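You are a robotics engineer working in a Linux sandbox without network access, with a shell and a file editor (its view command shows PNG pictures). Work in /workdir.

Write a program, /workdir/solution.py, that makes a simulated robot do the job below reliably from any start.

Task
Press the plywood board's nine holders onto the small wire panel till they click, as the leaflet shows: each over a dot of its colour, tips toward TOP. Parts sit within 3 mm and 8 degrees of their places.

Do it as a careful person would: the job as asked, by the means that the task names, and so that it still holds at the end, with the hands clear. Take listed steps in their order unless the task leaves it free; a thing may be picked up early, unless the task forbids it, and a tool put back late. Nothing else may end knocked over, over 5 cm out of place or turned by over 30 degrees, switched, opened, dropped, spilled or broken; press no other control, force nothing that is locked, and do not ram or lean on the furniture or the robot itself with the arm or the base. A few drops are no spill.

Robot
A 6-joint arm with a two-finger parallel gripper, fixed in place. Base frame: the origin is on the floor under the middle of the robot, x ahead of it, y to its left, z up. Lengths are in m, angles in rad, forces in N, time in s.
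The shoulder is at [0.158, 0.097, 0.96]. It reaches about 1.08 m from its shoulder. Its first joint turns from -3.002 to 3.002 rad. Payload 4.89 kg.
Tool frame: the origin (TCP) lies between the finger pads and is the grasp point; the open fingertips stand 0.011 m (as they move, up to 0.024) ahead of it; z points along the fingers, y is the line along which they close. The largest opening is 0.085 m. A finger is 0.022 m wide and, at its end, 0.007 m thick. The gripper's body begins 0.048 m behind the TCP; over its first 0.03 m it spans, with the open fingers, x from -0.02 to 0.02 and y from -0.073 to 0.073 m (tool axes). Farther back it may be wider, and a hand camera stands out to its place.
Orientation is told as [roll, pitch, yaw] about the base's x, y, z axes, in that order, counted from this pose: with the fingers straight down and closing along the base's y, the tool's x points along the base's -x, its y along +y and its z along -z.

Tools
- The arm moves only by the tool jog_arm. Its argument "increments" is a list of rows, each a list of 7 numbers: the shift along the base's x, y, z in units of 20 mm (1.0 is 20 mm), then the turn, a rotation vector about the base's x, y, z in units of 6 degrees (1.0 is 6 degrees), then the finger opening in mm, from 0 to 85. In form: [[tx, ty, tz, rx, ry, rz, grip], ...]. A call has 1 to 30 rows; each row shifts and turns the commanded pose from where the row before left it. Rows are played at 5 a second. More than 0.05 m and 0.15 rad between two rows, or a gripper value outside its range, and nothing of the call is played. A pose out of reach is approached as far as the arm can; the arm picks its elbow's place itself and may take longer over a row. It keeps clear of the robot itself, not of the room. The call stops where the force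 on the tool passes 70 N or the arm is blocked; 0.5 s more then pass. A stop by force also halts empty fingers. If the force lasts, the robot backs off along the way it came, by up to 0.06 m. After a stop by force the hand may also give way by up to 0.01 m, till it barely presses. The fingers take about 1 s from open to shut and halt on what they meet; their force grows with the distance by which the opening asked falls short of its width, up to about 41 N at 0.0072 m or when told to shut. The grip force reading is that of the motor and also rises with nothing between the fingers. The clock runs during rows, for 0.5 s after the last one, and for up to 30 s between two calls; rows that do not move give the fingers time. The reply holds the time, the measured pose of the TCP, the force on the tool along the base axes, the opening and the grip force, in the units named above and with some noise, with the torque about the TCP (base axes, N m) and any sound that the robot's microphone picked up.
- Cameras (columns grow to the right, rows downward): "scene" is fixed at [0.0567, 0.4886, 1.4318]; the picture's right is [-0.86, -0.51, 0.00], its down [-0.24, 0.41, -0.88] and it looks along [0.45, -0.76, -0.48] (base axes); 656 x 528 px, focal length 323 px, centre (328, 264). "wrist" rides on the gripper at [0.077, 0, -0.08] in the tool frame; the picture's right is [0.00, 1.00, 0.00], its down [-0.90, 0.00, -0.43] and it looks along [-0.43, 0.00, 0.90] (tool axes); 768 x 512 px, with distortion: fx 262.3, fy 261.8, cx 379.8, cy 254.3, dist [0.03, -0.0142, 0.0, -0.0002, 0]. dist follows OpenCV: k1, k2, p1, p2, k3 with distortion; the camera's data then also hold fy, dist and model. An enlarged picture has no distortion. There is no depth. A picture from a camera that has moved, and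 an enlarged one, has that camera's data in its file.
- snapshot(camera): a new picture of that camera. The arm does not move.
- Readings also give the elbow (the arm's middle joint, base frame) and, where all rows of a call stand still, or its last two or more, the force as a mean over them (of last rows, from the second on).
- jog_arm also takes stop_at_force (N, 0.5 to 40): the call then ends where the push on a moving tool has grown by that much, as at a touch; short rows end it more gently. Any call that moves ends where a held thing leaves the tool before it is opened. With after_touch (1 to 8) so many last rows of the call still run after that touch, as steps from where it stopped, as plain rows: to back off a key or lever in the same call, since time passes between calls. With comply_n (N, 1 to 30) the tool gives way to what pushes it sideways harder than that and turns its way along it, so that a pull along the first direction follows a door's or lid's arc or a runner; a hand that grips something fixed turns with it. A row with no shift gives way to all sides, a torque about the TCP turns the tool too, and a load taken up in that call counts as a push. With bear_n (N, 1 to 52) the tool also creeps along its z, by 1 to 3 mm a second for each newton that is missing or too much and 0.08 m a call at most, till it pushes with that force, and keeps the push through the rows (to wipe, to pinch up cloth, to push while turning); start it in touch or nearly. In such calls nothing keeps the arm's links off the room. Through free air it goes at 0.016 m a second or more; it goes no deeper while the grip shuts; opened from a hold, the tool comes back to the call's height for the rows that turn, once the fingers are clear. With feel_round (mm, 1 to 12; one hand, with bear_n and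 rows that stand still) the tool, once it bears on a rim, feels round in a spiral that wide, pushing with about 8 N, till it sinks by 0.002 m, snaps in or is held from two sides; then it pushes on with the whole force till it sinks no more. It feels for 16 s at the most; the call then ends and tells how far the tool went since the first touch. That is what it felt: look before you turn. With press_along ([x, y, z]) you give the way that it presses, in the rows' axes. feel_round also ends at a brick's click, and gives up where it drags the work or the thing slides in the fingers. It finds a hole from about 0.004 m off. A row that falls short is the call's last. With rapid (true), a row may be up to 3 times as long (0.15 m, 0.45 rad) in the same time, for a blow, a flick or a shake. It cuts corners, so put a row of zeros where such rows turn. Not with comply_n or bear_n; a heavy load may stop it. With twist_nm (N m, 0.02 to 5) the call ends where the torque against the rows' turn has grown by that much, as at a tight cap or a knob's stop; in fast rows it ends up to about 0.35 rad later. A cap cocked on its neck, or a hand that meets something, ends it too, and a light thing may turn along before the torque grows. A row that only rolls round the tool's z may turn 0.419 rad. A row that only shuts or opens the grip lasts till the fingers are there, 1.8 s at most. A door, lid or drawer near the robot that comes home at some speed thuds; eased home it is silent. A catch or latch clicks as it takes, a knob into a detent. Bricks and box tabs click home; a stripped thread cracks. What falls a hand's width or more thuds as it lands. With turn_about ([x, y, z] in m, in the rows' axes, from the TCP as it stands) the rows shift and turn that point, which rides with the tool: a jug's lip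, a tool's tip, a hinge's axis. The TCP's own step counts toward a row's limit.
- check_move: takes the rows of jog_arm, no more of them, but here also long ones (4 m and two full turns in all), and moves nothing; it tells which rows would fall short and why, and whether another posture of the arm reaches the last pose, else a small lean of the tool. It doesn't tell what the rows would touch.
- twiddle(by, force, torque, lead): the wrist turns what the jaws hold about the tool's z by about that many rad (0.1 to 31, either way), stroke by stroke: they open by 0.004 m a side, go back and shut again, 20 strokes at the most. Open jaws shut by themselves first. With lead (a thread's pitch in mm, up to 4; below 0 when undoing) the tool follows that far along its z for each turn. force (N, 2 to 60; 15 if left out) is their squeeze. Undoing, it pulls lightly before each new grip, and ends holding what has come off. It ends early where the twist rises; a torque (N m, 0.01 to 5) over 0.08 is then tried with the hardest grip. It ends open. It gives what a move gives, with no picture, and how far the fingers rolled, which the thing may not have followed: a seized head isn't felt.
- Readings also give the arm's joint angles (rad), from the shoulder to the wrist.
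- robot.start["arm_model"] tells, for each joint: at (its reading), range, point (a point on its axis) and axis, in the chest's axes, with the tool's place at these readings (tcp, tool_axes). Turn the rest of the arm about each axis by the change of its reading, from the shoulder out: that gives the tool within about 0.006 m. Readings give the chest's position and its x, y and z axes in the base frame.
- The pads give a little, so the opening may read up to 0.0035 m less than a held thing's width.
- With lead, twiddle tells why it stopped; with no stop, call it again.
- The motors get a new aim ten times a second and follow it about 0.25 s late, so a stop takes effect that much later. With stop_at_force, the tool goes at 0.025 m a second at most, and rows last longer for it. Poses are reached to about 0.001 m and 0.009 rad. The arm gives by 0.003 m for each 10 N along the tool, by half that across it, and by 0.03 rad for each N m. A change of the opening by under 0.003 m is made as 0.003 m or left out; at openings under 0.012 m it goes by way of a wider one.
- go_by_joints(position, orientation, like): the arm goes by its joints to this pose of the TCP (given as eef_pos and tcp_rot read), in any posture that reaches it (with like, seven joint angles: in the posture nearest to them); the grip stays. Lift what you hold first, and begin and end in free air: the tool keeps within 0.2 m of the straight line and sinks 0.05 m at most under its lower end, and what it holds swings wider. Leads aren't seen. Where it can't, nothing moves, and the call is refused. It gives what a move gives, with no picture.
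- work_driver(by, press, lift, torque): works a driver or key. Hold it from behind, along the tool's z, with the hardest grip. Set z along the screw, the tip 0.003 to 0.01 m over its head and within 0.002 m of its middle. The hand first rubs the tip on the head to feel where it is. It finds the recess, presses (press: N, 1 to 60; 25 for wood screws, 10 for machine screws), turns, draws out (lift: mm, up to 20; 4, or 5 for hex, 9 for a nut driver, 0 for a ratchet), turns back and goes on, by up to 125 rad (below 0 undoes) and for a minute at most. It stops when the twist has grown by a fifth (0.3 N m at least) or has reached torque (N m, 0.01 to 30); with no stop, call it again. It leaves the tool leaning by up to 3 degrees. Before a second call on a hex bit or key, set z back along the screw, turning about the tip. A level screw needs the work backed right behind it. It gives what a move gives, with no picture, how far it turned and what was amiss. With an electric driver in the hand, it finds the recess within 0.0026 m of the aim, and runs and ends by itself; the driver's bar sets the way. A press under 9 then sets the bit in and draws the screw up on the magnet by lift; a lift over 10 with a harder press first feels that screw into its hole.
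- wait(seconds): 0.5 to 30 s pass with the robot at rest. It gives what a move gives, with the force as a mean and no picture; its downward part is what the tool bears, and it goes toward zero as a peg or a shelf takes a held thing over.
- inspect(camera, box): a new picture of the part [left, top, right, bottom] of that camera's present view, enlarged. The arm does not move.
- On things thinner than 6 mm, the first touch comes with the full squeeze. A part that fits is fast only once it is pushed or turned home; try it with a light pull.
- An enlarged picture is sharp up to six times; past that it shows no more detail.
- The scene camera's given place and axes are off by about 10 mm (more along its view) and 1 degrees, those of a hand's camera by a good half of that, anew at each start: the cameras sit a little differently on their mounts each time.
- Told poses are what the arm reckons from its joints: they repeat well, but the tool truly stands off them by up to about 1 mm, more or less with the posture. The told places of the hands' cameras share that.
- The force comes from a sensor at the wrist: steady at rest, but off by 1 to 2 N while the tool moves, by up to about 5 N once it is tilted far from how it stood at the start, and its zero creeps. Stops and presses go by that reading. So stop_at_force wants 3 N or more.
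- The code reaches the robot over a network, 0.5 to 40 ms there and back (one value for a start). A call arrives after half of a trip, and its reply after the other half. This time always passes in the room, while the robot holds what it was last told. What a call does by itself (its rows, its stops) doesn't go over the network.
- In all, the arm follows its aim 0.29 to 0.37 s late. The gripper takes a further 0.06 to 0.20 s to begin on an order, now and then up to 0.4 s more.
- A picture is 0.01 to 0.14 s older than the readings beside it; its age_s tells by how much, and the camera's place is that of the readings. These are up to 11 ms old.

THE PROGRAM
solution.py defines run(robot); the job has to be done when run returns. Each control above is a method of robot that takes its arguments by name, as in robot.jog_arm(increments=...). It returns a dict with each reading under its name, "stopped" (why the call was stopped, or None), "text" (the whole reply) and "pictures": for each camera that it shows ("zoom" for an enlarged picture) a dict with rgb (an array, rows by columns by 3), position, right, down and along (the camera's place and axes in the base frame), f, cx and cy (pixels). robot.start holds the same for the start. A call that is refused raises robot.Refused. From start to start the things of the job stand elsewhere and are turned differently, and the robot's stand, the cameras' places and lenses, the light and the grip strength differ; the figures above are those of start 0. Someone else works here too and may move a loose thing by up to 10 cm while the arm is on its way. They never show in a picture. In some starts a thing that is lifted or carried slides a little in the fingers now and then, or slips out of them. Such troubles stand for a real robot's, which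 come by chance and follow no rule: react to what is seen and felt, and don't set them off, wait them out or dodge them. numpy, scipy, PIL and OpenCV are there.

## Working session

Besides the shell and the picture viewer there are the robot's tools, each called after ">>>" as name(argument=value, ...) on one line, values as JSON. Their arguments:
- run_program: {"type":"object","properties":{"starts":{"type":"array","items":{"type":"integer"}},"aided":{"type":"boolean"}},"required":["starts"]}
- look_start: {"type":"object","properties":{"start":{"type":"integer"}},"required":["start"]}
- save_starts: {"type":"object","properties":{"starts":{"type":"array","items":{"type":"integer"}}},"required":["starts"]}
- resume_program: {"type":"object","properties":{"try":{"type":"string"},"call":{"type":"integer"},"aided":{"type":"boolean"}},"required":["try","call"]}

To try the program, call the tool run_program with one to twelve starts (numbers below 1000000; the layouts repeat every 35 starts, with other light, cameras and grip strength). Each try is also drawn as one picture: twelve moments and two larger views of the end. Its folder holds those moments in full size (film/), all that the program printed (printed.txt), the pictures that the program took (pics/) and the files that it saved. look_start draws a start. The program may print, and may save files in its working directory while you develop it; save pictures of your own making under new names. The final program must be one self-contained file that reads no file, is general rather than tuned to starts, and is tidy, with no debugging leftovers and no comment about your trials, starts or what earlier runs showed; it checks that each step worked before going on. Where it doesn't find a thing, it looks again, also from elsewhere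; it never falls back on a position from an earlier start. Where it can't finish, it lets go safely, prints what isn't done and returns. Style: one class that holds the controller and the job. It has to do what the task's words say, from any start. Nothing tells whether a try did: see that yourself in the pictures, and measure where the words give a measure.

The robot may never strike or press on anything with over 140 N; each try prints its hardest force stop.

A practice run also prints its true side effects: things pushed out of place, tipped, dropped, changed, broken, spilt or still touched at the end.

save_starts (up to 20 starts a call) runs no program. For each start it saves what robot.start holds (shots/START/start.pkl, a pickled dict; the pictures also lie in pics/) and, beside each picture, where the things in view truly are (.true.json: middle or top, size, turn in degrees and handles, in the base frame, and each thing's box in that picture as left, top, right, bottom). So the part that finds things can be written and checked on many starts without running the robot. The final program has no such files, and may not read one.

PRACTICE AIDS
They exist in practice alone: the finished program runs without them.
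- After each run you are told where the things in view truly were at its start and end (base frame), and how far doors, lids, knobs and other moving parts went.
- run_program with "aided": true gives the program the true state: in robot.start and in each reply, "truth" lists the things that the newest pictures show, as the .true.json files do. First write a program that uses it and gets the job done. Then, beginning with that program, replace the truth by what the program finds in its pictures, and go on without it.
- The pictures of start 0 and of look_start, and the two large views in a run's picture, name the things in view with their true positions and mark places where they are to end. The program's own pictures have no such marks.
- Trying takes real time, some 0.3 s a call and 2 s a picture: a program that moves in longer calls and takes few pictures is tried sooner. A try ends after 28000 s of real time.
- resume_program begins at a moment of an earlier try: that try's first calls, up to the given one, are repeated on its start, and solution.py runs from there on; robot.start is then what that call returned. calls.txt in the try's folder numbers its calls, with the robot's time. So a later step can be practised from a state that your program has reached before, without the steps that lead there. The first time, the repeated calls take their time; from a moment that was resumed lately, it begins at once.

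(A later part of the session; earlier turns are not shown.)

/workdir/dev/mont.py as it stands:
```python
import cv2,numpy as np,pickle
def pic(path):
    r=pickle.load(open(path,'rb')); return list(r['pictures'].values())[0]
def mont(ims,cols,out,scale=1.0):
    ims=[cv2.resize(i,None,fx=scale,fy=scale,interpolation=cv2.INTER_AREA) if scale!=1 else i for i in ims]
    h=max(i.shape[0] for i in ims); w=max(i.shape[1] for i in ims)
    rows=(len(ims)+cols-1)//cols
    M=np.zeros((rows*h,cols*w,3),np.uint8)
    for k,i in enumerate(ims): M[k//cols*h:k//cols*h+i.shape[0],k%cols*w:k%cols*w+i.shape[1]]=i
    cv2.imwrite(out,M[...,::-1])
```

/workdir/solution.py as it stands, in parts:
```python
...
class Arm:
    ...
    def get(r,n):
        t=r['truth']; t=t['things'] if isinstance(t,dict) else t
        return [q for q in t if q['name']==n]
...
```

>>> run_program(starts=[0,1,2,3,4,5,6,7,8,9], aided=true)

```text
start 0: the program ran to its end; ended at 22 s after 19 calls; force stops 0; side effects: none; picture: runs/005_start0/film.png
truly, at the start (base frame, m): caliper sleeve middle [0.725, 0.212, 0.878], turned -104.0 degrees; pliers fork middle [0.638, -0.12, 0.872], turned 10.0 degrees; long clip hook middle [0.82, 0.208, 0.877], turned -120.0 degrees; long clip hook middle [0.688, -0.316, 0.873], turned -25.0 degrees; pen loop middle [0.76, -0.215, 0.878], turned 79.0 degrees; pen loop middle [0.867, 0.192, 0.869], turned 169.0 degrees; short clip hook middle [0.867, 0.157, 0.869], turned 91.0 degrees; short clip hook middle [0.867, -0.214, 0.869], turned 85.0 degrees; short clip hook middle [0.715, -0.282, 0.878], turned 116.0 degrees; small wire panel middle [0.751, -0.02, 0.879], turned -90.0 degrees
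truly, at the end (base frame, m): caliper sleeve middle [0.725, 0.212, 0.878], turned -104.0 degrees; pliers fork middle [0.638, -0.12, 0.872], turned 10.0 degrees; long clip hook middle [0.82, 0.208, 0.877], turned -120.0 degrees; long clip hook middle [0.688, -0.316, 0.873], turned -25.0 degrees; pen loop middle [0.76, -0.215, 0.878], turned 79.0 degrees; short clip hook middle [0.867, 0.157, 0.869], turned 91.0 degrees; short clip hook middle [0.867, -0.214, 0.869], turned 85.0 degrees; short clip hook middle [0.715, -0.282, 0.878], turned 116.0 degrees; small wire panel middle [0.751, -0.02, 0.879], turned -90.0 degrees; tool panel project board middle [0.755, -0.02, 0.876], turned -90.0 degrees; thick printed peg middle [0.905, 0.055, 0.875], turned -90.0 degrees; printed peg middle [0.92, 0.105, 0.875], turned -90.0 degrees; printed hook middle [0.931, -0.016, 0.864], turned -140.0 degrees; index card middle [0.93, 0.235, 0.861], turned -94.0 degrees; printed hook middle [1.001, 0.071, 0.864], turned -65.0 degrees; printed test cube middle [1.01, -0.035, 0.87], turned -75.0 degrees
truly, parts that move: bench scale tare button slides from 0 (shut) to 2 (open) mm: -0 at the start, -0 to -0 on the way, -0 at the end
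[ 0.751 -0.02   0.879] 0.0

start 1: the program ran to its end; ended at 24 s after 19 calls; force stops 0; side effects: none; picture: runs/005_start1/film.png
truly, at the start (base frame, m): caliper sleeve middle [0.859, 0.224, 0.878], turned 127.0 degrees; pliers fork middle [0.878, -0.2, 0.877], turned -22.0 degrees; long clip hook middle [0.85, 0.165, 0.877], turned -170.0 degrees; long clip hook middle [0.686, -0.294, 0.868], turned -72.0 degrees; pen loop middle [0.686, -0.214, 0.869], turned 165.0 degrees; pen loop middle [0.821, 0.292, 0.869], turned -100.0 degrees; short clip hook middle [0.914, 0.283, 0.873], turned 51.0 degrees; short clip hook middle [0.786, -0.199, 0.878], turned 85.0 degrees; short clip hook middle [0.787, -0.295, 0.878], turned 116.0 degrees
truly, at the end (base frame, m): caliper sleeve middle [0.859, 0.224, 0.878], turned 127.0 degrees; pliers fork middle [0.878, -0.2, 0.877], turned -22.0 degrees; long clip hook middle [0.85, 0.165, 0.877], turned -170.0 degrees; long clip hook middle [0.686, -0.294, 0.868], turned -72.0 degrees; pen loop middle [0.686, -0.214, 0.869], turned 165.0 degrees; pen loop middle [0.821, 0.292, 0.869], turned -100.0 degrees; short clip hook middle [0.914, 0.283, 0.873], turned 51.0 degrees; short clip hook middle [0.786, -0.199, 0.878], turned 85.0 degrees; short clip hook middle [0.787, -0.295, 0.878], turned 116.0 degrees; small wire panel middle [0.801, -0.02, 0.879], turned -90.0 degrees; tool panel project board middle [0.805, -0.02, 0.876], turned -90.0 degrees; thick printed peg middle [0.955, 0.055, 0.875], turned -90.0 degrees; printed peg middle [0.97, 0.105, 0.875], turned -90.0 degrees; printed hook middle [0.981, -0.016, 0.864], turned -140.0 degrees; index card middle [0.98, 0.235, 0.861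], turned -94.0 degrees; printed hook middle [1.051, 0.071, 0.864], turned -65.0 degrees
truly, parts that move: bench scale tare button slides from 0 (shut) to 2 (open) mm: -0 at the start, -0 to -0 on the way, -0 at the end
[ 0.801 -0.02   0.879] 0.0

start 2: the program ran to its end; ended at 24 s after 19 calls; force stops 0; side effects: none; picture: runs/005_start2/film.png
truly, at the start (base frame, m): caliper sleeve middle [0.653, 0.248, 0.878], turned 145.0 degrees; pliers fork middle [0.592, -0.062, 0.873], turned 35.0 degrees; long clip hook middle [0.773, 0.184, 0.877], turned 78.0 degrees; long clip hook middle [0.677, -0.272, 0.877], turned 56.0 degrees; pen loop middle [0.696, -0.203, 0.878], turned 136.0 degrees; pen loop middle [0.594, 0.252, 0.869], turned 177.0 degrees; short clip hook middle [0.711, 0.177, 0.878], turned 136.0 degrees; short clip hook middle [0.593, -0.211, 0.869], turned -86.0 degrees; short clip hook middle [0.816, -0.293, 0.869], turned 96.0 degrees
truly, at the end (base frame, m): caliper sleeve middle [0.653, 0.248, 0.878], turned 145.0 degrees; pliers fork middle [0.592, -0.062, 0.873], turned 35.0 degrees; long clip hook middle [0.773, 0.184, 0.877], turned 78.0 degrees; long clip hook middle [0.677, -0.272, 0.877], turned 56.0 degrees; pen loop middle [0.696, -0.203, 0.878], turned 136.0 degrees; pen loop middle [0.594, 0.252, 0.869], turned 177.0 degrees; short clip hook middle [0.711, 0.177, 0.878], turned 136.0 degrees; short clip hook middle [0.593, -0.211, 0.869], turned -86.0 degrees; short clip hook middle [0.816, -0.293, 0.869], turned 96.0 degrees; small wire panel middle [0.701, -0.02, 0.879], turned -90.0 degrees; tool panel project board middle [0.705, -0.02, 0.876], turned -90.0 degrees; thick printed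 peg middle [0.855, 0.055, 0.875], turned -90.0 degrees; printed hook middle [0.881, -0.016, 0.864], turned -140.0 degrees; printed peg middle [0.87, 0.105, 0.875], turned -90.0 degrees; printed test cube middle [0.96, -0.035, 0.87], turned -75.0 degrees; printed hook middle [0.951, 0.071, 0.864], turned -65.0 degrees
truly, parts that move: bench scale tare button slides from 0 (shut) to 2 (open) mm: -0 at the start, -0 to -0 on the way, -0 at the end
[ 0.701 -0.02   0.879] 0.0

start 3: the program ran to its end; ended at 21 s after 19 calls; force stops 0; side effects: none; picture: runs/005_start3/film.png
truly, at the start (base frame, m): caliper sleeve middle [0.794, 0.278, 0.878], turned 114.0 degrees; pliers fork middle [0.857, -0.17, 0.891], turned -90.0 degrees; long clip hook middle [0.871, 0.215, 0.877], turned -103.0 degrees; long clip hook middle [0.782, -0.17, 0.877], turned 174.0 degrees; pen loop middle [0.801, -0.248, 0.878], turned -101.0 degrees; pen loop middle [0.689, 0.219, 0.874], turned 57.0 degrees; short clip hook middle [0.837, 0.3, 0.878], turned 85.0 degrees; short clip hook middle [0.695, 0.14, 0.869], turned -81.0 degrees; short clip hook middle [0.854, -0.251, 0.878], turned -30.0 degrees
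truly, at the end (base frame, m): caliper sleeve middle [0.794, 0.278, 0.878], turned 114.0 degrees; pliers fork middle [0.857, -0.17, 0.891], turned -90.0 degrees; long clip hook middle [0.871, 0.215, 0.877], turned -103.0 degrees; long clip hook middle [0.782, -0.17, 0.877], turned 174.0 degrees; pen loop middle [0.801, -0.248, 0.878], turned -101.0 degrees; pen loop middle [0.689, 0.219, 0.874], turned 57.0 degrees; short clip hook middle [0.837, 0.3, 0.878], turned 85.0 degrees; short clip hook middle [0.695, 0.14, 0.869], turned -81.0 degrees; short clip hook middle [0.854, -0.251, 0.878], turned -30.0 degrees; small wire panel middle [0.801, 0.03, 0.879], turned -90.0 degrees; tool panel project board middle [0.805, 0.03, 0.876], turned -90.0 degrees; thick printed peg middle [0.955, 0.105, 0.875], turned -90.0 degrees; printed hook middle [0.981, 0.034, 0.864], turned -140.0 degrees; printed peg middle [0.97, 0.155, 0.875], turned -90.0 degrees; bench scale tare button middle [0.979, -0.205, 0.879], slid to -0.0 (shut 0.0, open 0.002); printed test cube middle [1.06, 0.015, 0.87], turned -75.0 degrees
truly, parts that move: bench scale tare button slides from 0 (shut) to 2 (open) mm: -0 at the start, -0 to -0 on the way, -0 at the end
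[0.801 0.03  0.879] 0.0

start 4: the program ran to its end; ended at 22 s after 19 calls; force stops 0; side effects: none; picture: runs/005_start4/film.png
truly, at the start (base frame, m): caliper sleeve middle [0.927, 0.298, 0.869], turned -123.0 degrees; pliers fork middle [0.772, -0.144, 0.878], turned -55.0 degrees; long clip hook middle [0.69, 0.319, 0.874], turned -180.0 degrees; long clip hook middle [0.743, -0.103, 0.877], turned -177.0 degrees; pen loop middle [0.823, -0.139, 0.878], turned 38.0 degrees; pen loop middle [0.7, 0.444, 0.869], turned 160.0 degrees; short clip hook middle [0.814, 0.318, 0.878], turned -35.0 degrees; short clip hook middle [0.785, -0.049, 0.878], turned 71.0 degrees; short clip hook middle [0.805, -0.102, 0.885], turned 0.0 degrees; small wire panel middle [0.801, 0.13, 0.879], turned -90.0 degrees; tool panel project board middle [0.805, 0.13, 0.876], turned -90.0 degrees
truly, at the end (base frame, m): caliper sleeve middle [0.927, 0.298, 0.869], turned -123.0 degrees; pliers fork middle [0.772, -0.144, 0.878], turned -55.0 degrees; long clip hook middle [0.69, 0.319, 0.874], turned -180.0 degrees; long clip hook middle [0.743, -0.103, 0.877], turned -177.0 degrees; pen loop middle [0.823, -0.139, 0.878], turned 38.0 degrees; pen loop middle [0.7, 0.444, 0.869], turned 160.0 degrees; short clip hook middle [0.814, 0.318, 0.878], turned -35.0 degrees; short clip hook middle [0.785, -0.049, 0.878], turned 71.0 degrees; short clip hook middle [0.805, -0.102, 0.885], turned 0.0 degrees; small wire panel middle [0.801, 0.13, 0.879], turned -90.0 degrees; tool panel project board middle [0.805, 0.13, 0.876], turned -90.0 degrees; bench scale tare button middle [0.979, -0.105, 0.879], slid to -0.0 (shut 0.0, open 0.002); printed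 hook middle [0.981, 0.134, 0.864], turned -140.0 degrees; thick printed peg middle [0.955, 0.205, 0.875], turned -90.0 degrees
truly, parts that move: bench scale tare button slides from 0 (shut) to 2 (open) mm: -0 at the start, -0 to -0 on the way, -0 at the end; printer file button slides from 0 (shut) to 2 (open) mm: -0 at the start, -0 to -0 on the way, -0 at the end
[0.801 0.13  0.879] 0.0

start 5: the program ran to its end; ended at 24 s after 19 calls; force stops 0; side effects: none; picture: runs/005_start5/film.png
truly, at the start (base frame, m): caliper sleeve middle [0.574, -0.589, 0.869], turned 121.0 degrees; pliers fork middle [0.253, -0.754, 0.877], turned 133.0 degrees; long clip hook middle [0.509, -0.477, 0.877], turned -29.0 degrees; long clip hook middle [0.176, -0.658, 0.868], turned -130.0 degrees; pen loop middle [0.237, -0.875, 0.879], turned 50.0 degrees; pen loop middle [0.588, -0.465, 0.878], turned -166.0 degrees; short clip hook middle [0.651, -0.5, 0.869], turned 53.0 degrees; short clip hook middle [0.204, -0.77, 0.878], turned 123.0 degrees; short clip hook middle [0.153, -0.79, 0.878], turned -94.0 degrees
truly, at the end (base frame, m): caliper sleeve middle [0.574, -0.589, 0.869], turned 121.0 degrees; pliers fork middle [0.253, -0.754, 0.877], turned 133.0 degrees; long clip hook middle [0.509, -0.477, 0.877], turned -29.0 degrees; long clip hook middle [0.176, -0.658, 0.868], turned -130.0 degrees; pen loop middle [0.237, -0.875, 0.879], turned 50.0 degrees; pen loop middle [0.588, -0.465, 0.878], turned -166.0 degrees; short clip hook middle [0.651, -0.5, 0.869], turned 53.0 degrees; short clip hook middle [0.204, -0.77, 0.878], turned 123.0 degrees; short clip hook middle [0.153, -0.79, 0.878], turned -94.0 degrees; small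 wire panel middle [0.376, -0.616, 0.879], turned -135.0 degrees; tool panel project board middle [0.378, -0.619, 0.876], turned -135.0 degrees; thick printed peg middle [0.538, -0.672, 0.875], turned -135.0 degrees; printed peg middle [0.583, -0.647, 0.875], turned -135.0 degrees; index card middle [0.682, -0.562, 0.861], turned -139.0 degrees; printed hook middle [0.506, -0.74, 0.864], turned 175.0 degrees; printed hook middle [0.617, -0.728, 0.864], turned -110.0 degrees
truly, parts that move: bench scale tare button slides from 0 (shut) to 2 (open) mm: -0 at the start, -0 to -0 on the way, -0 at the end
[ 0.376 -0.616  0.879] -45.0

start 6: the program ran to its end; ended at 21 s after 19 calls; force stops 0; side effects: none; picture: runs/005_start6/film.png
truly, at the start (base frame, m): caliper sleeve middle [0.792, 0.22, 0.878], turned 160.0 degrees; pliers fork middle [0.829, -0.29, 0.877], turned 98.0 degrees; long clip hook middle [0.786, 0.292, 0.875], turned 81.0 degrees; long clip hook middle [0.92, -0.124, 0.868], turned 82.0 degrees; pen loop middle [0.741, -0.234, 0.878], turned -49.0 degrees; pen loop middle [0.875, 0.208, 0.878], turned -12.0 degrees; short clip hook middle [0.8, 0.26, 0.878], turned 50.0 degrees; short clip hook middle [0.787, -0.282, 0.878], turned 164.0 degrees; small wire panel middle [0.801, -0.02, 0.879], turned -90.0 degrees; tool panel project board middle [0.805, -0.02, 0.876], turned -90.0 degrees
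truly, at the end (base frame, m): caliper sleeve middle [0.792, 0.22, 0.878], turned 160.0 degrees; pliers fork middle [0.829, -0.29, 0.877], turned 98.0 degrees; long clip hook middle [0.786, 0.292, 0.875], turned 81.0 degrees; long clip hook middle [0.92, -0.124, 0.868], turned 82.0 degrees; pen loop middle [0.741, -0.234, 0.878], turned -49.0 degrees; pen loop middle [0.875, 0.208, 0.878], turned -12.0 degrees; short clip hook middle [0.8, 0.26, 0.878], turned 50.0 degrees; short clip hook middle [0.787, -0.282, 0.878], turned 164.0 degrees; short clip hook middle [0.808, -0.215, 0.878], turned -115.0 degrees; small wire panel middle [0.801, -0.02, 0.879], turned -90.0 degrees; tool panel project board middle [0.805, -0.02, 0.876], turned -90.0 degrees; thick printed peg middle [0.955, 0.055, 0.875], turned -90.0 degrees; printed peg middle [0.97, 0.105, 0.875], turned -90.0 degrees; printed hook middle [0.981, -0.016, 0.864], turned -140.0 degrees; index card middle [0.98, 0.235, 0.861], turned -94.0 degrees; printed hook middle [1.051, 0.071, 0.864], turned -65.0 degrees
truly, parts that move: bench scale tare button slides from 0 (shut) to 2 (open) mm: -0 at the start, -0 to -0 on the way, -0 at the end
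[ 0.801 -0.02   0.879] 0.0

start 7: the program ran to its end; ended at 21 s after 19 calls; force stops 0; side effects: none; picture: runs/005_start7/film.png
truly, at the start (base frame, m): caliper sleeve middle [0.854, 0.319, 0.878], turned 173.0 degrees; pliers fork middle [0.913, -0.167, 0.876], turned -91.0 degrees; long clip hook middle [0.699, 0.39, 0.868], turned 78.0 degrees; long clip hook middle [0.721, -0.199, 0.878], turned 170.0 degrees; pen loop middle [0.693, -0.149, 0.875], turned 79.0 degrees; pen loop middle [0.734, 0.294, 0.878], turned -99.0 degrees; short clip hook middle [0.781, 0.309, 0.878], turned 0.0 degrees; short clip hook middle [0.92, -0.011, 0.874], turned -119.0 degrees; short clip hook middle [0.806, -0.103, 0.878], turned -162.0 degrees; small wire panel middle [0.801, 0.08, 0.879], turned -90.0 degrees; tool panel project board middle [0.805, 0.08, 0.876], turned -90.0 degrees
truly, at the end (base frame, m): caliper sleeve middle [0.854, 0.319, 0.878], turned 173.0 degrees; pliers fork middle [0.913, -0.167, 0.876], turned -91.0 degrees; long clip hook middle [0.699, 0.39, 0.868], turned 78.0 degrees; long clip hook middle [0.721, -0.199, 0.878], turned 170.0 degrees; pen loop middle [0.693, -0.149, 0.875], turned 79.0 degrees; pen loop middle [0.734, 0.294, 0.878], turned -99.0 degrees; short clip hook middle [0.781, 0.309, 0.878], turned 0.0 degrees; short clip hook middle [0.92, -0.011, 0.874], turned -119.0 degrees; short clip hook middle [0.806, -0.103, 0.878], turned -162.0 degrees; small wire panel middle [0.801, 0.08, 0.879], turned -90.0 degrees; tool panel project board middle [0.805, 0.08, 0.876], turned -90.0 degrees; thick printed peg middle [0.955, 0.155, 0.875], turned -90.0 degrees; printed hook middle [0.981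, 0.084, 0.864], turned -140.0 degrees; printed peg middle [0.97, 0.205, 0.875], turned -90.0 degrees; printed test cube middle [1.06, 0.065, 0.87], turned -75.0 degrees
truly, parts that move: bench scale tare button slides from 0 (shut) to 2 (open) mm: -0 at the start, -0 to -0 on the way, -0 at the end
[0.801 0.08  0.879] 0.0

start 8: the program ran to its end; ended at 20 s after 19 calls; force stops 0; side effects: none; picture: runs/005_start8/film.png
truly, at the start (base frame, m): caliper sleeve middle [0.809, 0.4, 0.869], turned -174.0 degrees; pliers fork middle [0.727, -0.102, 0.877], turned -178.0 degrees; long clip hook middle [0.794, 0.271, 0.877], turned 162.0 degrees; long clip hook middle [0.761, -0.199, 0.878], turned -76.0 degrees; pen loop middle [0.847, -0.119, 0.878], turned 171.0 degrees; pen loop middle [0.843, 0.296, 0.878], turned 71.0 degrees; short clip hook middle [0.692, 0.042, 0.869], turned -90.0 degrees; short clip hook middle [0.81, -0.104, 0.878], turned 32.0 degrees; short clip hook middle [0.694, 0.001, 0.869], turned -93.0 degrees; small wire panel middle [0.801, 0.08, 0.879], turned -90.0 degrees; tool panel project board middle [0.805, 0.08, 0.876], turned -90.0 degrees
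truly, at the end (base frame, m): caliper sleeve middle [0.809, 0.4, 0.869], turned -174.0 degrees; pliers fork middle [0.727, -0.102, 0.877], turned -178.0 degrees; long clip hook middle [0.794, 0.271, 0.877], turned 162.0 degrees; long clip hook middle [0.761, -0.199, 0.878], turned -76.0 degrees; pen loop middle [0.847, -0.119, 0.878], turned 171.0 degrees; pen loop middle [0.843, 0.296, 0.878], turned 71.0 degrees; short clip hook middle [0.692, 0.042, 0.869], turned -90.0 degrees; short clip hook middle [0.81, -0.104, 0.878], turned 32.0 degrees; short clip hook middle [0.694, 0.001, 0.869], turned -93.0 degrees; small wire panel middle [0.801, 0.08, 0.879], turned -90.0 degrees; tool panel project board middle [0.805, 0.08, 0.876], turned -90.0 degrees; thick printed peg middle [0.955, 0.155, 0.875], turned -90.0 degrees; printed hook middle [0.981, 0.084, 0.864], turned -140.0 degrees; printed peg middle [0.97, 0.205, 0.875], turned -90.0 degrees; printed test cube middle [1.06, 0.065, 0.87], turned -75.0 degrees
truly, parts that move: bench scale tare button slides from 0 (shut) to 2 (open) mm: -0 at the start, -0 to -0 on the way, -0 at the end
[0.801 0.08  0.879] 0.0

start 9: the program ran to its end; ended at 21 s after 19 calls; force stops 0; side effects: none; picture: runs/005_start9/film.png
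truly, at the start (base frame, m): caliper sleeve middle [0.9, 0.253, 0.878], turned 9.0 degrees; pliers fork middle [0.931, -0.155, 0.879], turned 41.0 degrees; long clip hook middle [0.806, 0.231, 0.877], turned -64.0 degrees; long clip hook middle [0.847, -0.246, 0.878], turned -54.0 degrees; pen loop middle [0.743, -0.177, 0.869], turned 9.0 degrees; pen loop middle [0.854, 0.358, 0.87], turned 8.0 degrees; short clip hook middle [0.853, 0.209, 0.878], turned 60.0 degrees; short clip hook middle [0.775, -0.23, 0.878], turned 83.0 degrees; short clip hook middle [0.836, -0.199, 0.878], turned -179.0 degrees
truly, at the end (base frame, m): caliper sleeve middle [0.9, 0.253, 0.878], turned 9.0 degrees; pliers fork middle [0.931, -0.155, 0.879], turned 41.0 degrees; long clip hook middle [0.806, 0.231, 0.877], turned -64.0 degrees; long clip hook middle [0.847, -0.246, 0.878], turned -54.0 degrees; pen loop middle [0.743, -0.177, 0.869], turned 9.0 degrees; pen loop middle [0.854, 0.358, 0.87], turned 8.0 degrees; short clip hook middle [0.853, 0.209, 0.878], turned 60.0 degrees; short clip hook middle [0.775, -0.23, 0.878], turned 83.0 degrees; short clip hook middle [0.836, -0.199, 0.878], turned -179.0 degrees; small wire panel middle [0.851, 0.03, 0.879], turned -90.0 degrees; tool panel project board middle [0.855, 0.03, 0.876], turned -90.0 degrees; thick printed peg middle [1.005, 0.105, 0.875], turned -90.0 degrees; printed hook middle [1.031, 0.034, 0.864], turned -140.0 degrees; printed peg middle [1.02, 0.155, 0.875], turned -90.0 degrees
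truly, parts that move: bench scale tare button slides from 0 (shut) to 2 (open) mm: -0 at the start, -0 to -0 on the way, -0 at the end
[0.851 0.03  0.879] 0.0
```

```bash
cd /workdir; python3 -c "
import sys; sys.path.insert(0,'dev')
from mont import *
mont([pic(f'runs/005_start{i}/over0.pkl')['rgb'][120:420,84:684] for i in range(1,10)],3,'v/a.png',1)
mont([pic(f'runs/005_start{i}/{n}.pkl')['rgb'] for i,n in [(5,'find'),(1,'over2'),(3,'over1'),(1,'cal1')]],2,'v/b.png',1)
r=pickle.load(open('runs/005_start0/over2.pkl','rb'))
for t in r['truth']: print(t['name'],t['centre'],t['size'],t['yaw'],t['tilt'],t['foot_top_z'])
"
```

```text
caliper sleeve [0.725, 0.212, 0.878] [0.024, 0.018, 0.025] -104.0 90 [0.869, 0.887]
pliers fork [0.638, -0.12, 0.872] [0.028, 0.018, 0.045] 10.0 90 [0.858, 0.887]
long clip hook [0.82, 0.208, 0.877] [0.018, 0.018, 0.057] -120.0 96 [0.865, 0.888]
long clip hook [0.688, -0.316, 0.873] [0.018, 0.018, 0.057] -25.0 80 [0.86, 0.887]
pen loop [0.76, -0.215, 0.878] [0.02, 0.018, 0.033] 79.0 90 [0.869, 0.887]
pen loop [0.867, 0.192, 0.869] [0.02, 0.018, 0.033] 169.0 90 [0.86, 0.878]
short clip hook [0.867, 0.157, 0.869] [0.018, 0.018, 0.033] 91.0 90 [0.86, 0.878]
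short clip hook [0.867, -0.214, 0.869] [0.018, 0.018, 0.033] 85.0 90 [0.86, 0.878]
short clip hook [0.715, -0.282, 0.878] [0.018, 0.018, 0.033] 116.0 90 [0.869, 0.887]Traceback (most recent call last):
  File "<string>", line 7, in <module>
    for t in r['truth']: print(t['name'],t['centre'],t['size'],t['yaw'],t['tilt'],t['foot_top_z'])
                                                     ~^^^^^^^^
KeyError: 'size'
```

View /workdir/v/a.png

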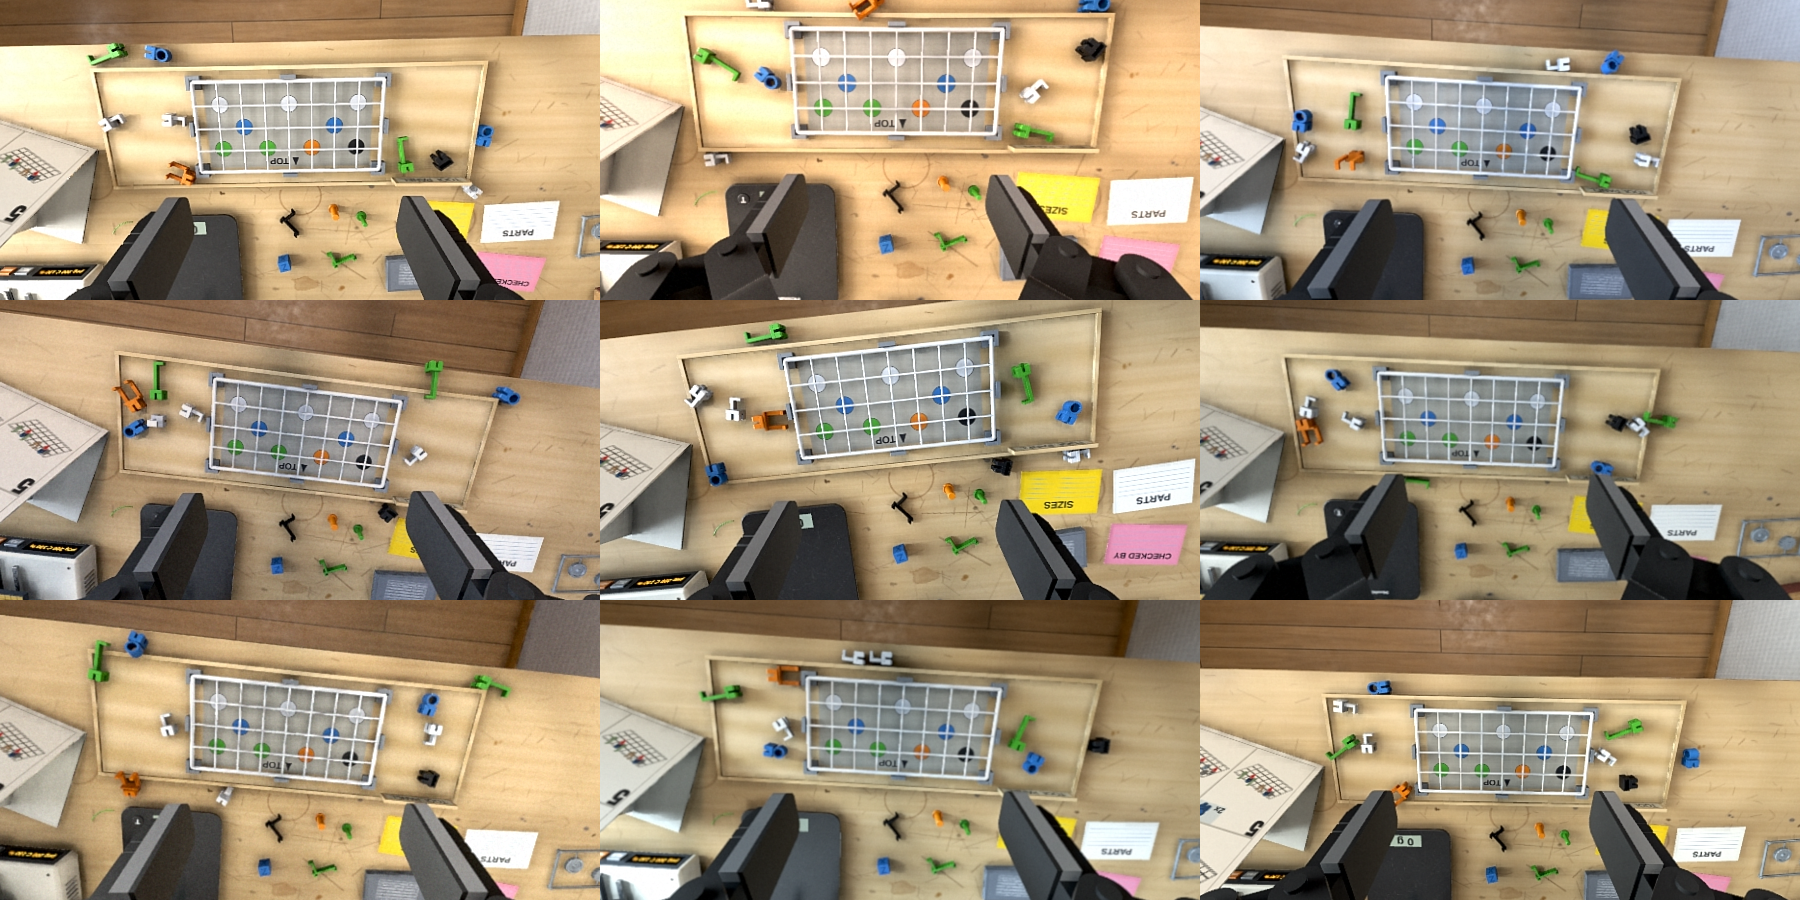

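View /workdir/v/b.png

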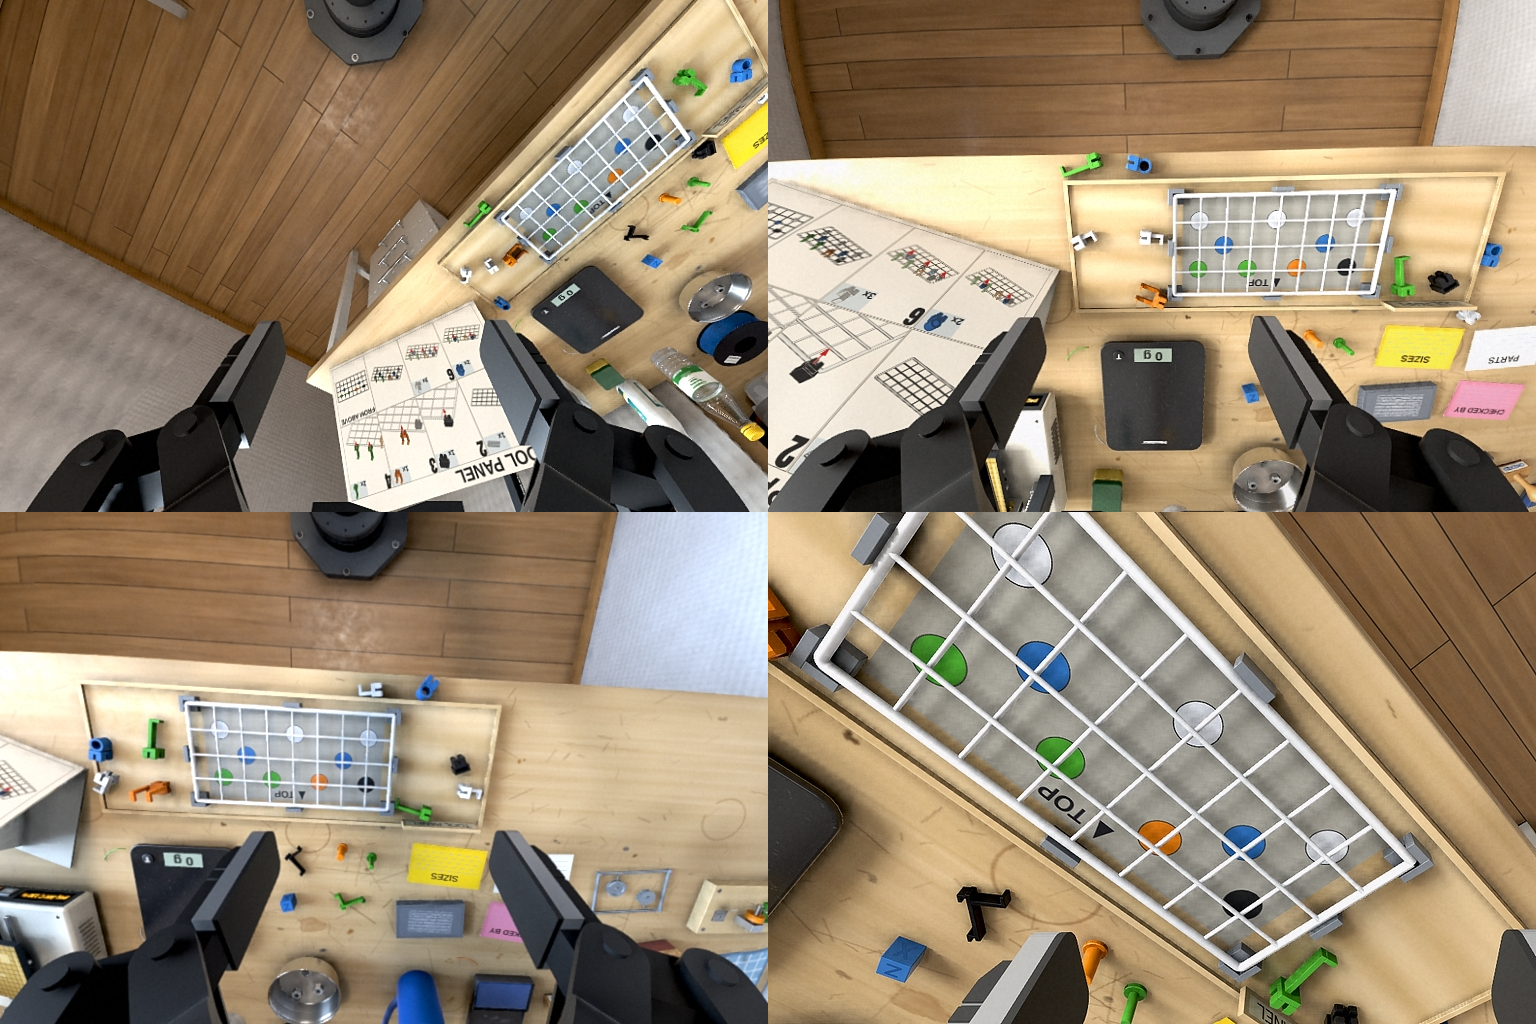

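```bash
cd /workdir
cat > dev/cal0.py <<'EOF'
import sys; sys.path.insert(0,'dev')
import numpy as np, cv2, pickle
from scipy.spatial.transform import Rotation as Rot
from scipy.optimize import least_squares
from scipy.ndimage import map_coordinates
from mont import *
PITCH=0.0365
DOTS=np.array([(-3,1),(-1,1),(1,1),(3,1),(-2,0),(2,0),(-3,-1),(0,-1),(3,-1)],float)
def camof(p,delta):
    C=np.array([p['right'],p['down'],p['along']]).T
    U,_,V=np.linalg.svd(C); C=U@V
    return p['position']+C@delta[:3], C@Rot.from_rotvec(delta[3:6]).as_matrix()
def proj(p,delta,P):
    o,C=camof(p,delta); q=(P-o)@C
    x,y=q[...,0]/q[...,2],q[...,1]/q[...,2]
    if 'dist' in p:
        k1,k2,p1,p2,k3=p['dist']; r2=x*x+y*y; s=1+k1*r2+k2*r2*r2+k3*r2**3
        x,y=x*s+2*p1*x*y+p2*(r2+2*x*x),y*s+p1*(r2+2*y*y)+2*p2*x*y
    return np.stack([p['cx']-.5+p['f']*x,p['cy']-.5+p.get('fy',p['f'])*y],-1)
def samp(img,uv):
    return cv2.remap(img,uv[...,0].astype(np.float32),uv[...,1].astype(np.float32),cv2.INTER_LINEAR,borderMode=cv2.BORDER_CONSTANT)
def board(b):
    return np.array(b[:3]),Rot.from_euler('z',b[3]).as_matrix()
def measure(p,delta,b,span,pitch=PITCH):
    o,B=board(b); img=cv2.GaussianBlur(p['rgb'].astype(np.float32),(0,0),0.7)
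    out=[]
    a=np.arange(72)*np.pi/36; n=np.stack([np.cos(a),np.sin(a),0*a],1)
    rr=np.arange(0.002,0.0131+span,0.0001)
    for k,d in enumerate(DOTS):
        c=np.array([d[0]*pitch,d[1]*pitch,0])
        uv=proj(p,delta,(c+n[:,None]*rr[None,:,None])@B.T+o)
        if uv.min()<1 or uv[...,0].max()>766 or uv[...,1].max()>510: continue
        s=samp(img,uv)
        cin=np.median(s[:,rr<0.009].reshape(-1,3),0); cout=np.median(s[:,-10:].reshape(-1,3),0)
        dv=cin-cout; dv/=np.linalg.norm(dv)
        g=-np.gradient(cv2.GaussianBlur(s@dv,(15,1),2),axis=1); g[:,rr<0.013-span]=0
        i=g.argmax(1); r=rr[i]; pts=n[:,:2]*r[:,None]
        # ransac circle
        cand=np.stack(np.meshgrid(np.arange(-span,span,0.0003),np.arange(-span,span,0.0003)),-1).reshape(-1,2)
        D=np.linalg.norm(pts[None]-cand[:,None],axis=2)
        best=max(((np.exp(-((D-R)/0.0003)**2).sum(1)),R) for R in [0.0128]) 
        j=best[0].argmax()
        f=least_squares(lambda x:np.linalg.norm(pts-x[:2],axis=1)-x[2],[*cand[j],0.0128],loss='cauchy',f_scale=0.00012)
        inl=(abs(f.fun)<0.00025).mean()
        if inl>0.4: out.append((k,proj(p,delta,(c+[f.x[0],f.x[1],0])@B.T+o),f.x[2],inl))
    return out
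def calib(pics,b0,verbose=True):
    x=np.r_[np.zeros(6),b0]
    for span in (0.009,0.005,0.003):
        M=[measure(p,x[:6],x[6:10],span) for p in pics]
        def res(x):
            o,B=board(x[6:10]); r=[]
            for p,m in zip(pics,M):
                if m:
                    P=np.c_[DOTS[[q[0] for q in m]]*PITCH,np.zeros(len(m))]@B.T+o
                    r.append((proj(p,x[:6],P)-np.array([q[1] for q in m])).ravel())
            return np.concatenate(r+[x[:3]/0.008*.5,x[3:6]/0.012*.5])
        f=least_squares(res,x,loss='soft_l1',f_scale=0.5,x_scale=0.001); x=f.x
        if verbose: print([len(m) for m in M],np.round(x[:3]*1e3,2),np.round(np.degrees(x[3:6]),2),np.round(x[6:9],4),np.round(np.degrees(x[9]),2),'rms',np.round(f.fun[:-6].std(),2),'R',np.round(np.median([q[2] for m in M for q in m])*1e3,2))
    return x,M,f
if __name__=='__main__':
    for i in range(10):
        pics=[pic(f'runs/005_start{i}/cal{k}.pkl') for k in range(4)]
        t=[q for q in pickle.load(open(f'runs/005_start{i}/cal0.pkl','rb'))['truth'] if q['name']=='small wire panel'][0]
        print(i,t['centre'])
        x,M,f=calib(pics,[t['centre'][0],t['centre'][1],0.8692,np.radians(t['yaw'])])
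        np.save(f'dev/cal{i}.npy',x)
EOF
python3 dev/cal0.py | awk 'NR%4==1||NR%4==0'
```

```text
0 [0.751, -0.02, 0.879]
[9, 8, 9, 9] [-2.31  2.35  7.8 ] [0.66 0.17 0.33] [ 0.7508 -0.0192  0.8698] -89.87 rms 0.19 R 13.52
1 [0.801, -0.02, 0.879]
[8, 9, 9, 9] [ 1.99 -2.69  7.76] [-0.07 -0.8   0.82] [ 0.8012 -0.021   0.8694] -90.3 rms 0.14 R 13.62
2 [0.701, -0.02, 0.879]
[9, 8, 8, 9] [-0.91  4.26 -8.3 ] [ 0.21 -0.05 -0.28] [ 0.701  -0.0206  0.8692] -89.96 rms 0.22 R 13.57
3 [0.801, 0.03, 0.879]
[9, 9, 9, 9] [-2.83 -1.47 10.16] [0.39 0.2  0.08] [0.8012 0.0298 0.8701] -89.79 rms 0.33 R 13.55
4 [0.801, 0.13, 0.879]
[8, 9, 9, 9] [-4.13 -0.66  4.66] [ 0.23 -0.18  0.51] [0.8013 0.13   0.87  ] -90.03 rms 0.07 R 13.62
5 [0.376, -0.616, 0.879]
[9, 7, 8, 9] [-0.15 -5.06  3.66] [ 0.16 -0.13  0.7 ] [ 0.3753 -0.6146  0.869 ] -135.35 rms 0.36 R 13.59
6 [0.801, -0.02, 0.879]
[9, 8, 9, 9] [-0.17  1.88 -7.06] [-0.74 -0.18 -0.19] [ 0.8005 -0.0198  0.869 ] -89.88 rms 0.13 R 13.55
7 [0.801, 0.08, 0.879]
[8, 9, 9, 9] [-0.83 -5.4   8.89] [-0.18  0.08  0.13] [0.8003 0.0802 0.869 ] -90.11 rms 0.13 R 13.61
8 [0.801, 0.08, 0.879]
[8, 9, 9, 8] [ 0.48 -1.18  5.46] [ 0.25 -0.79  1.29] [0.8014 0.0788 0.8694] -90.9 rms 0.18 R 13.5
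9 [0.851, 0.03, 0.879]
[9, 9, 9, 9] [ 1.06 -0.61  1.38] [ 0.81 -0.22  0.21] [0.8509 0.0291 0.8685] -90.38 rms 0.15 R 13.64
```

```bash
cd /workdir; cat > dev/geo0.py <<'EOF'
from cal0 import *
from scipy.spatial import ConvexHull
def box(x0,x1,y0,y1,z0,z1): return np.array([(x,y,z) for x in (x0,x1) for y in (y0,y1) for z in (z0,z1)],float)
G0=dict(w=9,slot=1.7,ch=1.3,chz=2,leg=10,pl=14.6,
 sx=4,sy0=-6.5,sy1=-1.5,ty=6.5,tt=3.5,hs=33,hl=57,
 ro=9.7,ri=6.7,rz=23.5,ry=7,
 cx=12,ci=9.5,cz=22,ct=25,cy=9,
 fx=14,fi=8.5,fy0=-7,fy1=3,fz=17.6,fp0=-6.5,fp1=-1.5,fh=45,ft=3.5,fty=6.5)
def pieces(kind,g):
    w,s,c=g['w'],g['slot'],g['ch']; P=[]
    for a in (-1,1):
        for b in (-1,1):
            P.append(np.vstack([box(s,w,s,w,g['chz'],g['leg']),box(s+c,w-c,s+c,w-c,0,0)[::2]])*[a,b,1])
    P.append(box(-w,w,-w,w,g['leg'],g['pl']))
    if kind in('short','long'):
        h=g['hs'] if kind=='short' else g['hl']
        P+=[box(-g['sx'],g['sx'],g['sy0'],g['sy1'],g['pl'],h),box(-g['sx'],g['sx'],g['sy1'],g['ty'],h-g['tt'],h)]
    if kind=='cal':
        P+=[box(g['ci'],g['cx'],-g['cy'],g['cy'],g['pl'],g['cz'])*[a,1,1] for a in (-1,1)]+[box(-g['cx'],g['cx'],-g['cy'],g['cy'],g['cz'],g['ct'])]
    if kind=='fork':
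        P.append(box(-g['fx'],g['fx'],g['fy0'],g['fy1'],g['pl'],g['fz']))
        for a in (-1,1): P+=[box(g['fi'],g['fx'],g['fp0'],g['fp1'],g['fz'],g['fh'])*[a,1,1],box(g['fi'],g['fx'],g['fp1'],g['fty'],g['fh']-g['ft'],g['fh'])*[a,1,1]]
    if kind=='pen':
        for k in range(24):
            P.append(np.array([(r*np.cos(t),y,g['rz']+r*np.sin(t)) for r in (g['ri'],g['ro']) for y in (-g['ry'],g['ry']) for t in (k*np.pi/12,(k+1)*np.pi/12)]))
    return [p*1e-3 for p in P]
def planes(v):
    E=ConvexHull(v).equations; _,i=np.unique(np.round(E*[1,1,1,100],4)+0.0,axis=0,return_index=True); return E[i]
def topo(kind,g):
    P=pieces(kind,g); V=np.vstack(P); S=[]; off=0; PL=[]
    for n,v in enumerate(P):
        E=planes(v); PL.append(np.vstack([E]+[E[:1]]*(10-len(E)))); on=abs(v@E[:,:3].T+E[:,3])<1e-7
        for i in range(len(v)):
            for j in range(i):
                if (on[i]&on[j]).sum()>=2:
                    L=np.linalg.norm(v[i]-v[j]); m=max(1,int(L/0.001))
                    sharp=not(kind=='pen' and n>=5 and (i^j)!=1)
                    S+=[(off+i,off+j,(k+.5)/m,sharp) for k in range(m)]
        off+=len(v)
    S=np.array(S); return S,np.array(PL)
def pts(kind,g,S):
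    V=np.vstack(pieces(kind,g)); a,b=V[S[:,0].astype(int)],V[S[:,1].astype(int)]
    d=b-a; return a+d*S[:,2:3],d/np.linalg.norm(d,axis=1,keepdims=True)
def hits(PL,o,d,tmin,shrink):
    num=-(np.einsum('kpc,nc->nkp',PL[...,:3],o)+PL[...,3]+shrink); den=np.einsum('kpc,nc->nkp',PL[...,:3],d)
    den=np.where(abs(den)<1e-9,1e-9,den); t=num/den
    return (np.maximum(np.where(den<0,t,-9).max(2),tmin)<np.where(den>0,t,9).min(2)).any(1)
def visible(PL,X,T,sharp,eye):
    d=eye-X; d/=np.linalg.norm(d,axis=1,keepdims=True)
    n=np.cross(T,d); l=np.linalg.norm(n,axis=1); n/=l[:,None]+1e-9
    vis=~hits(PL,X,d,0,3e-5)&(l>0.25)
    a=hits(PL,X+n*1e-4,d,-9,0); b=hits(PL,X-n*1e-4,d,-9,0)
    sil=vis&(a!=b)
    return vis&(sil|sharp),sil
def edge_meas(p,delta,Xw,Tw,r):
    uv=proj(p,delta,Xw); t=proj(p,delta,Xw+Tw*1e-4)-uv; t/=np.linalg.norm(t,axis=1,keepdims=True); n=t[:,::-1]*[1,-1]
    s=np.arange(-r,r+.01,0.5)
    if 'f32' not in p: p['f32']=cv2.GaussianBlur(np.sqrt(p['rgb'].astype(np.float32)+8),(0,0),1.0)
    prof=sum(samp(p['f32'],uv[:,None]+n[:,None]*s[None,:,None]+t[:,None]*k) for k in (-2,0,2))/3
    g=np.linalg.norm(np.gradient(prof,axis=1),axis=2)*2
    w=g*np.exp(-0.5*(s/(r*0.7))**2); i=w[:,1:-1].argmax(1)+1; k=np.arange(len(i))
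    ok=(g[k,i]>0.18)&(g[k,i]>=g[k,i-1]*.98)&(g[k,i]>=g[k,i+1]*.98)&(uv>r+3).all(1)&(uv<[765-r,509-r]).all(1)
    return uv+n*s[i][:,None],n,ok,uv
def fit(items,g,free,delta,radii):
    """items: dict(kind,pics,pose(6),off(nviews,2))"""
    for r in radii:
        M=[]
        for it in items:
            S,PL=topo(it['kind'],g); X,T=pts(it['kind'],g,S); R=Rot.from_rotvec(it['pose'][3:]).as_matrix(); m=[]
            for p in it['pics']:
                v,sil=visible(PL,X,T,S[:,3]>0,(camof(p,delta)[0]-it['pose'][:3])@R)
                q,n,ok,uv=edge_meas(p,delta,X[v]@R.T+it['pose'][:3],T[v]@R.T,r)
                m.append((np.flatnonzero(v)[ok],q[ok],n[ok],uv))
            M.append((S,m))
        def unpack(x):
            gg=dict(g); gg.update(zip(free,x[:len(free)])); return gg,x[len(free):].reshape(len(items),-1)
        def res(x):
            gg,Z=unpack(x); out=[(x[:len(free)]-[G0[k] for k in free])*0.3]
            for it,(S,m),z in zip(items,M,Z):
                X,_=pts(it['kind'],gg,S); X=X@Rot.from_rotvec(z[3:6]).as_matrix().T+z[:3]
                for k,(p,(i,q,n,_)) in enumerate(zip(it['pics'],m)):
                    out.append(((proj(p,delta,X[i])+z[6+2*k:8+2*k]-q)*n).sum(1))
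                out.append(z[6:]*0.2)
            return np.concatenate(out)
        x=np.concatenate([[g[k] for k in free]]+[np.r_[it['pose'],np.zeros(8)] for it in items])
        f=least_squares(res,x,loss='cauchy',f_scale=max(0.8,r/5),x_scale='jac',max_nfev=12)
        g,Z=unpack(f.x)
        for it,z in zip(items,Z):
            it['pose']=z[:6]
            for k,p in enumerate(it['pics']): p['cx']+=z[6+2*k]; p['cy']+=z[7+2*k]
    return g,M
def draw(items,g,delta,out):
    ims=[]
    for it in items:
        S,PL=topo(it['kind'],g); X,T=pts(it['kind'],g,S); R=Rot.from_rotvec(it['pose'][3:]).as_matrix()
        for p in it['pics']:
            v,sil=visible(PL,X,T,S[:,3]>0,(camof(p,delta)[0]-it['pose'][:3])@R)
            im=(255*(p['rgb']/255)**0.6).astype(np.uint8)
            for u,s in zip(proj(p,delta,X[v]@R.T+it['pose'][:3]),sil[v]): cv2.circle(im,tuple((u*16).astype(int)),24,(255,0,0) if s else (255,0,255),-1,shift=4)
            ims.append(im[:,100:700])
    mont(ims,4,out,0.7)
def pose0(c,zdir,ydir,h):
    z=np.array(zdir,float); z/=np.linalg.norm(z); y=np.array(ydir,float); y-=z*(y@z); y/=np.linalg.norm(y)
    R=np.array([np.cross(y,z),y,z]).T; return np.r_[np.array(c)-z*h/2e3,Rot.from_matrix(R).as_rotvec()]
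if __name__=='__main__':
    delta=np.load('dev/cal0.npy')[:6]
    def hd(a,z=0): return [np.cos(np.radians(a)),np.sin(np.radians(a)),z]
    I={'pen':pose0([0.76,-0.215,0.878],hd(-11),[0,0,1],33),'short':pose0([0.867,-0.214,0.869],hd(85),hd(-5),33),'fork':pose0([0.638,-0.12,0.872],hd(-80),[-0.35,-0.06,1],45),'cal':pose0([0.725,0.212,0.878],hd(166),[0,0,1],25),'long':pose0([0.82,0.208,0.877],hd(-120,-0.1),hd(150),57)}
    items=[dict(kind=k,pose=v,pics=[pic(f'runs/004_start0/{k}_{az}_{el}.pkl') for az,el in [(0,90),(0,50),(90,50),(-90,50)]]) for k,v in I.items()]
    g=dict(G0)
    for it in items:
        fit([it],g,[],delta,[30,25,20,15,12])
    free=[k for k in G0 if k!='w']
    g,M=fit(items,g,free,delta,[20,16,12,10,8,6,4,4])
    print({k:round(float(v),2) for k,v in g.items()})
    for it in items: print(it['kind'],it['pose'][:3].round(4),Rot.from_rotvec(it['pose'][3:]).as_matrix()[2].round(3))
    pickle.dump((g,items),open('dev/geo0.pkl','wb'))
    draw(items,g,delta,'v/a.png')
EOF
cd /workdir; time python3 dev/geo0.py
```

```text
{'w': 9.0, 'slot': 1.89, 'ch': 0.98, 'chz': 1.97, 'leg': 10.04, 'pl': 15.04, 'sx': 4.35, 'sy0': -5.97, 'sy1': -1.0, 'ty': 8.74, 'tt': 3.88, 'hs': 33.13, 'hl': 57.13, 'ro': 9.59, 'ri': 6.52, 'rz': 23.59, 'ry': 7.0, 'cx': 11.97, 'ci': 9.49, 'cz': 22.09, 'ct': 25.06, 'cy': 8.88, 'fx': 14.02, 'fi': 8.07, 'fy0': -5.04, 'fy1': 2.84, 'fz': 18.36, 'fp0': -5.54, 'fp1': -0.93, 'fh': 44.94, 'ft': 3.67, 'fty': 9.01}
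pen [ 0.7434 -0.2119  0.8773] [-0.     1.     0.002]
short [ 0.8651 -0.2305  0.8683] [ 1.     0.007 -0.008]
fork [ 0.6344 -0.0973  0.8722] [ 0.494  0.869 -0.006]
cal [0.7378 0.2093 0.8767] [-0.     1.     0.001]
long [0.8338 0.2331 0.8791] [ 0.994  0.002 -0.106]
real	0m23.203s
user	0m33.607s
sys	0m0.680s
```

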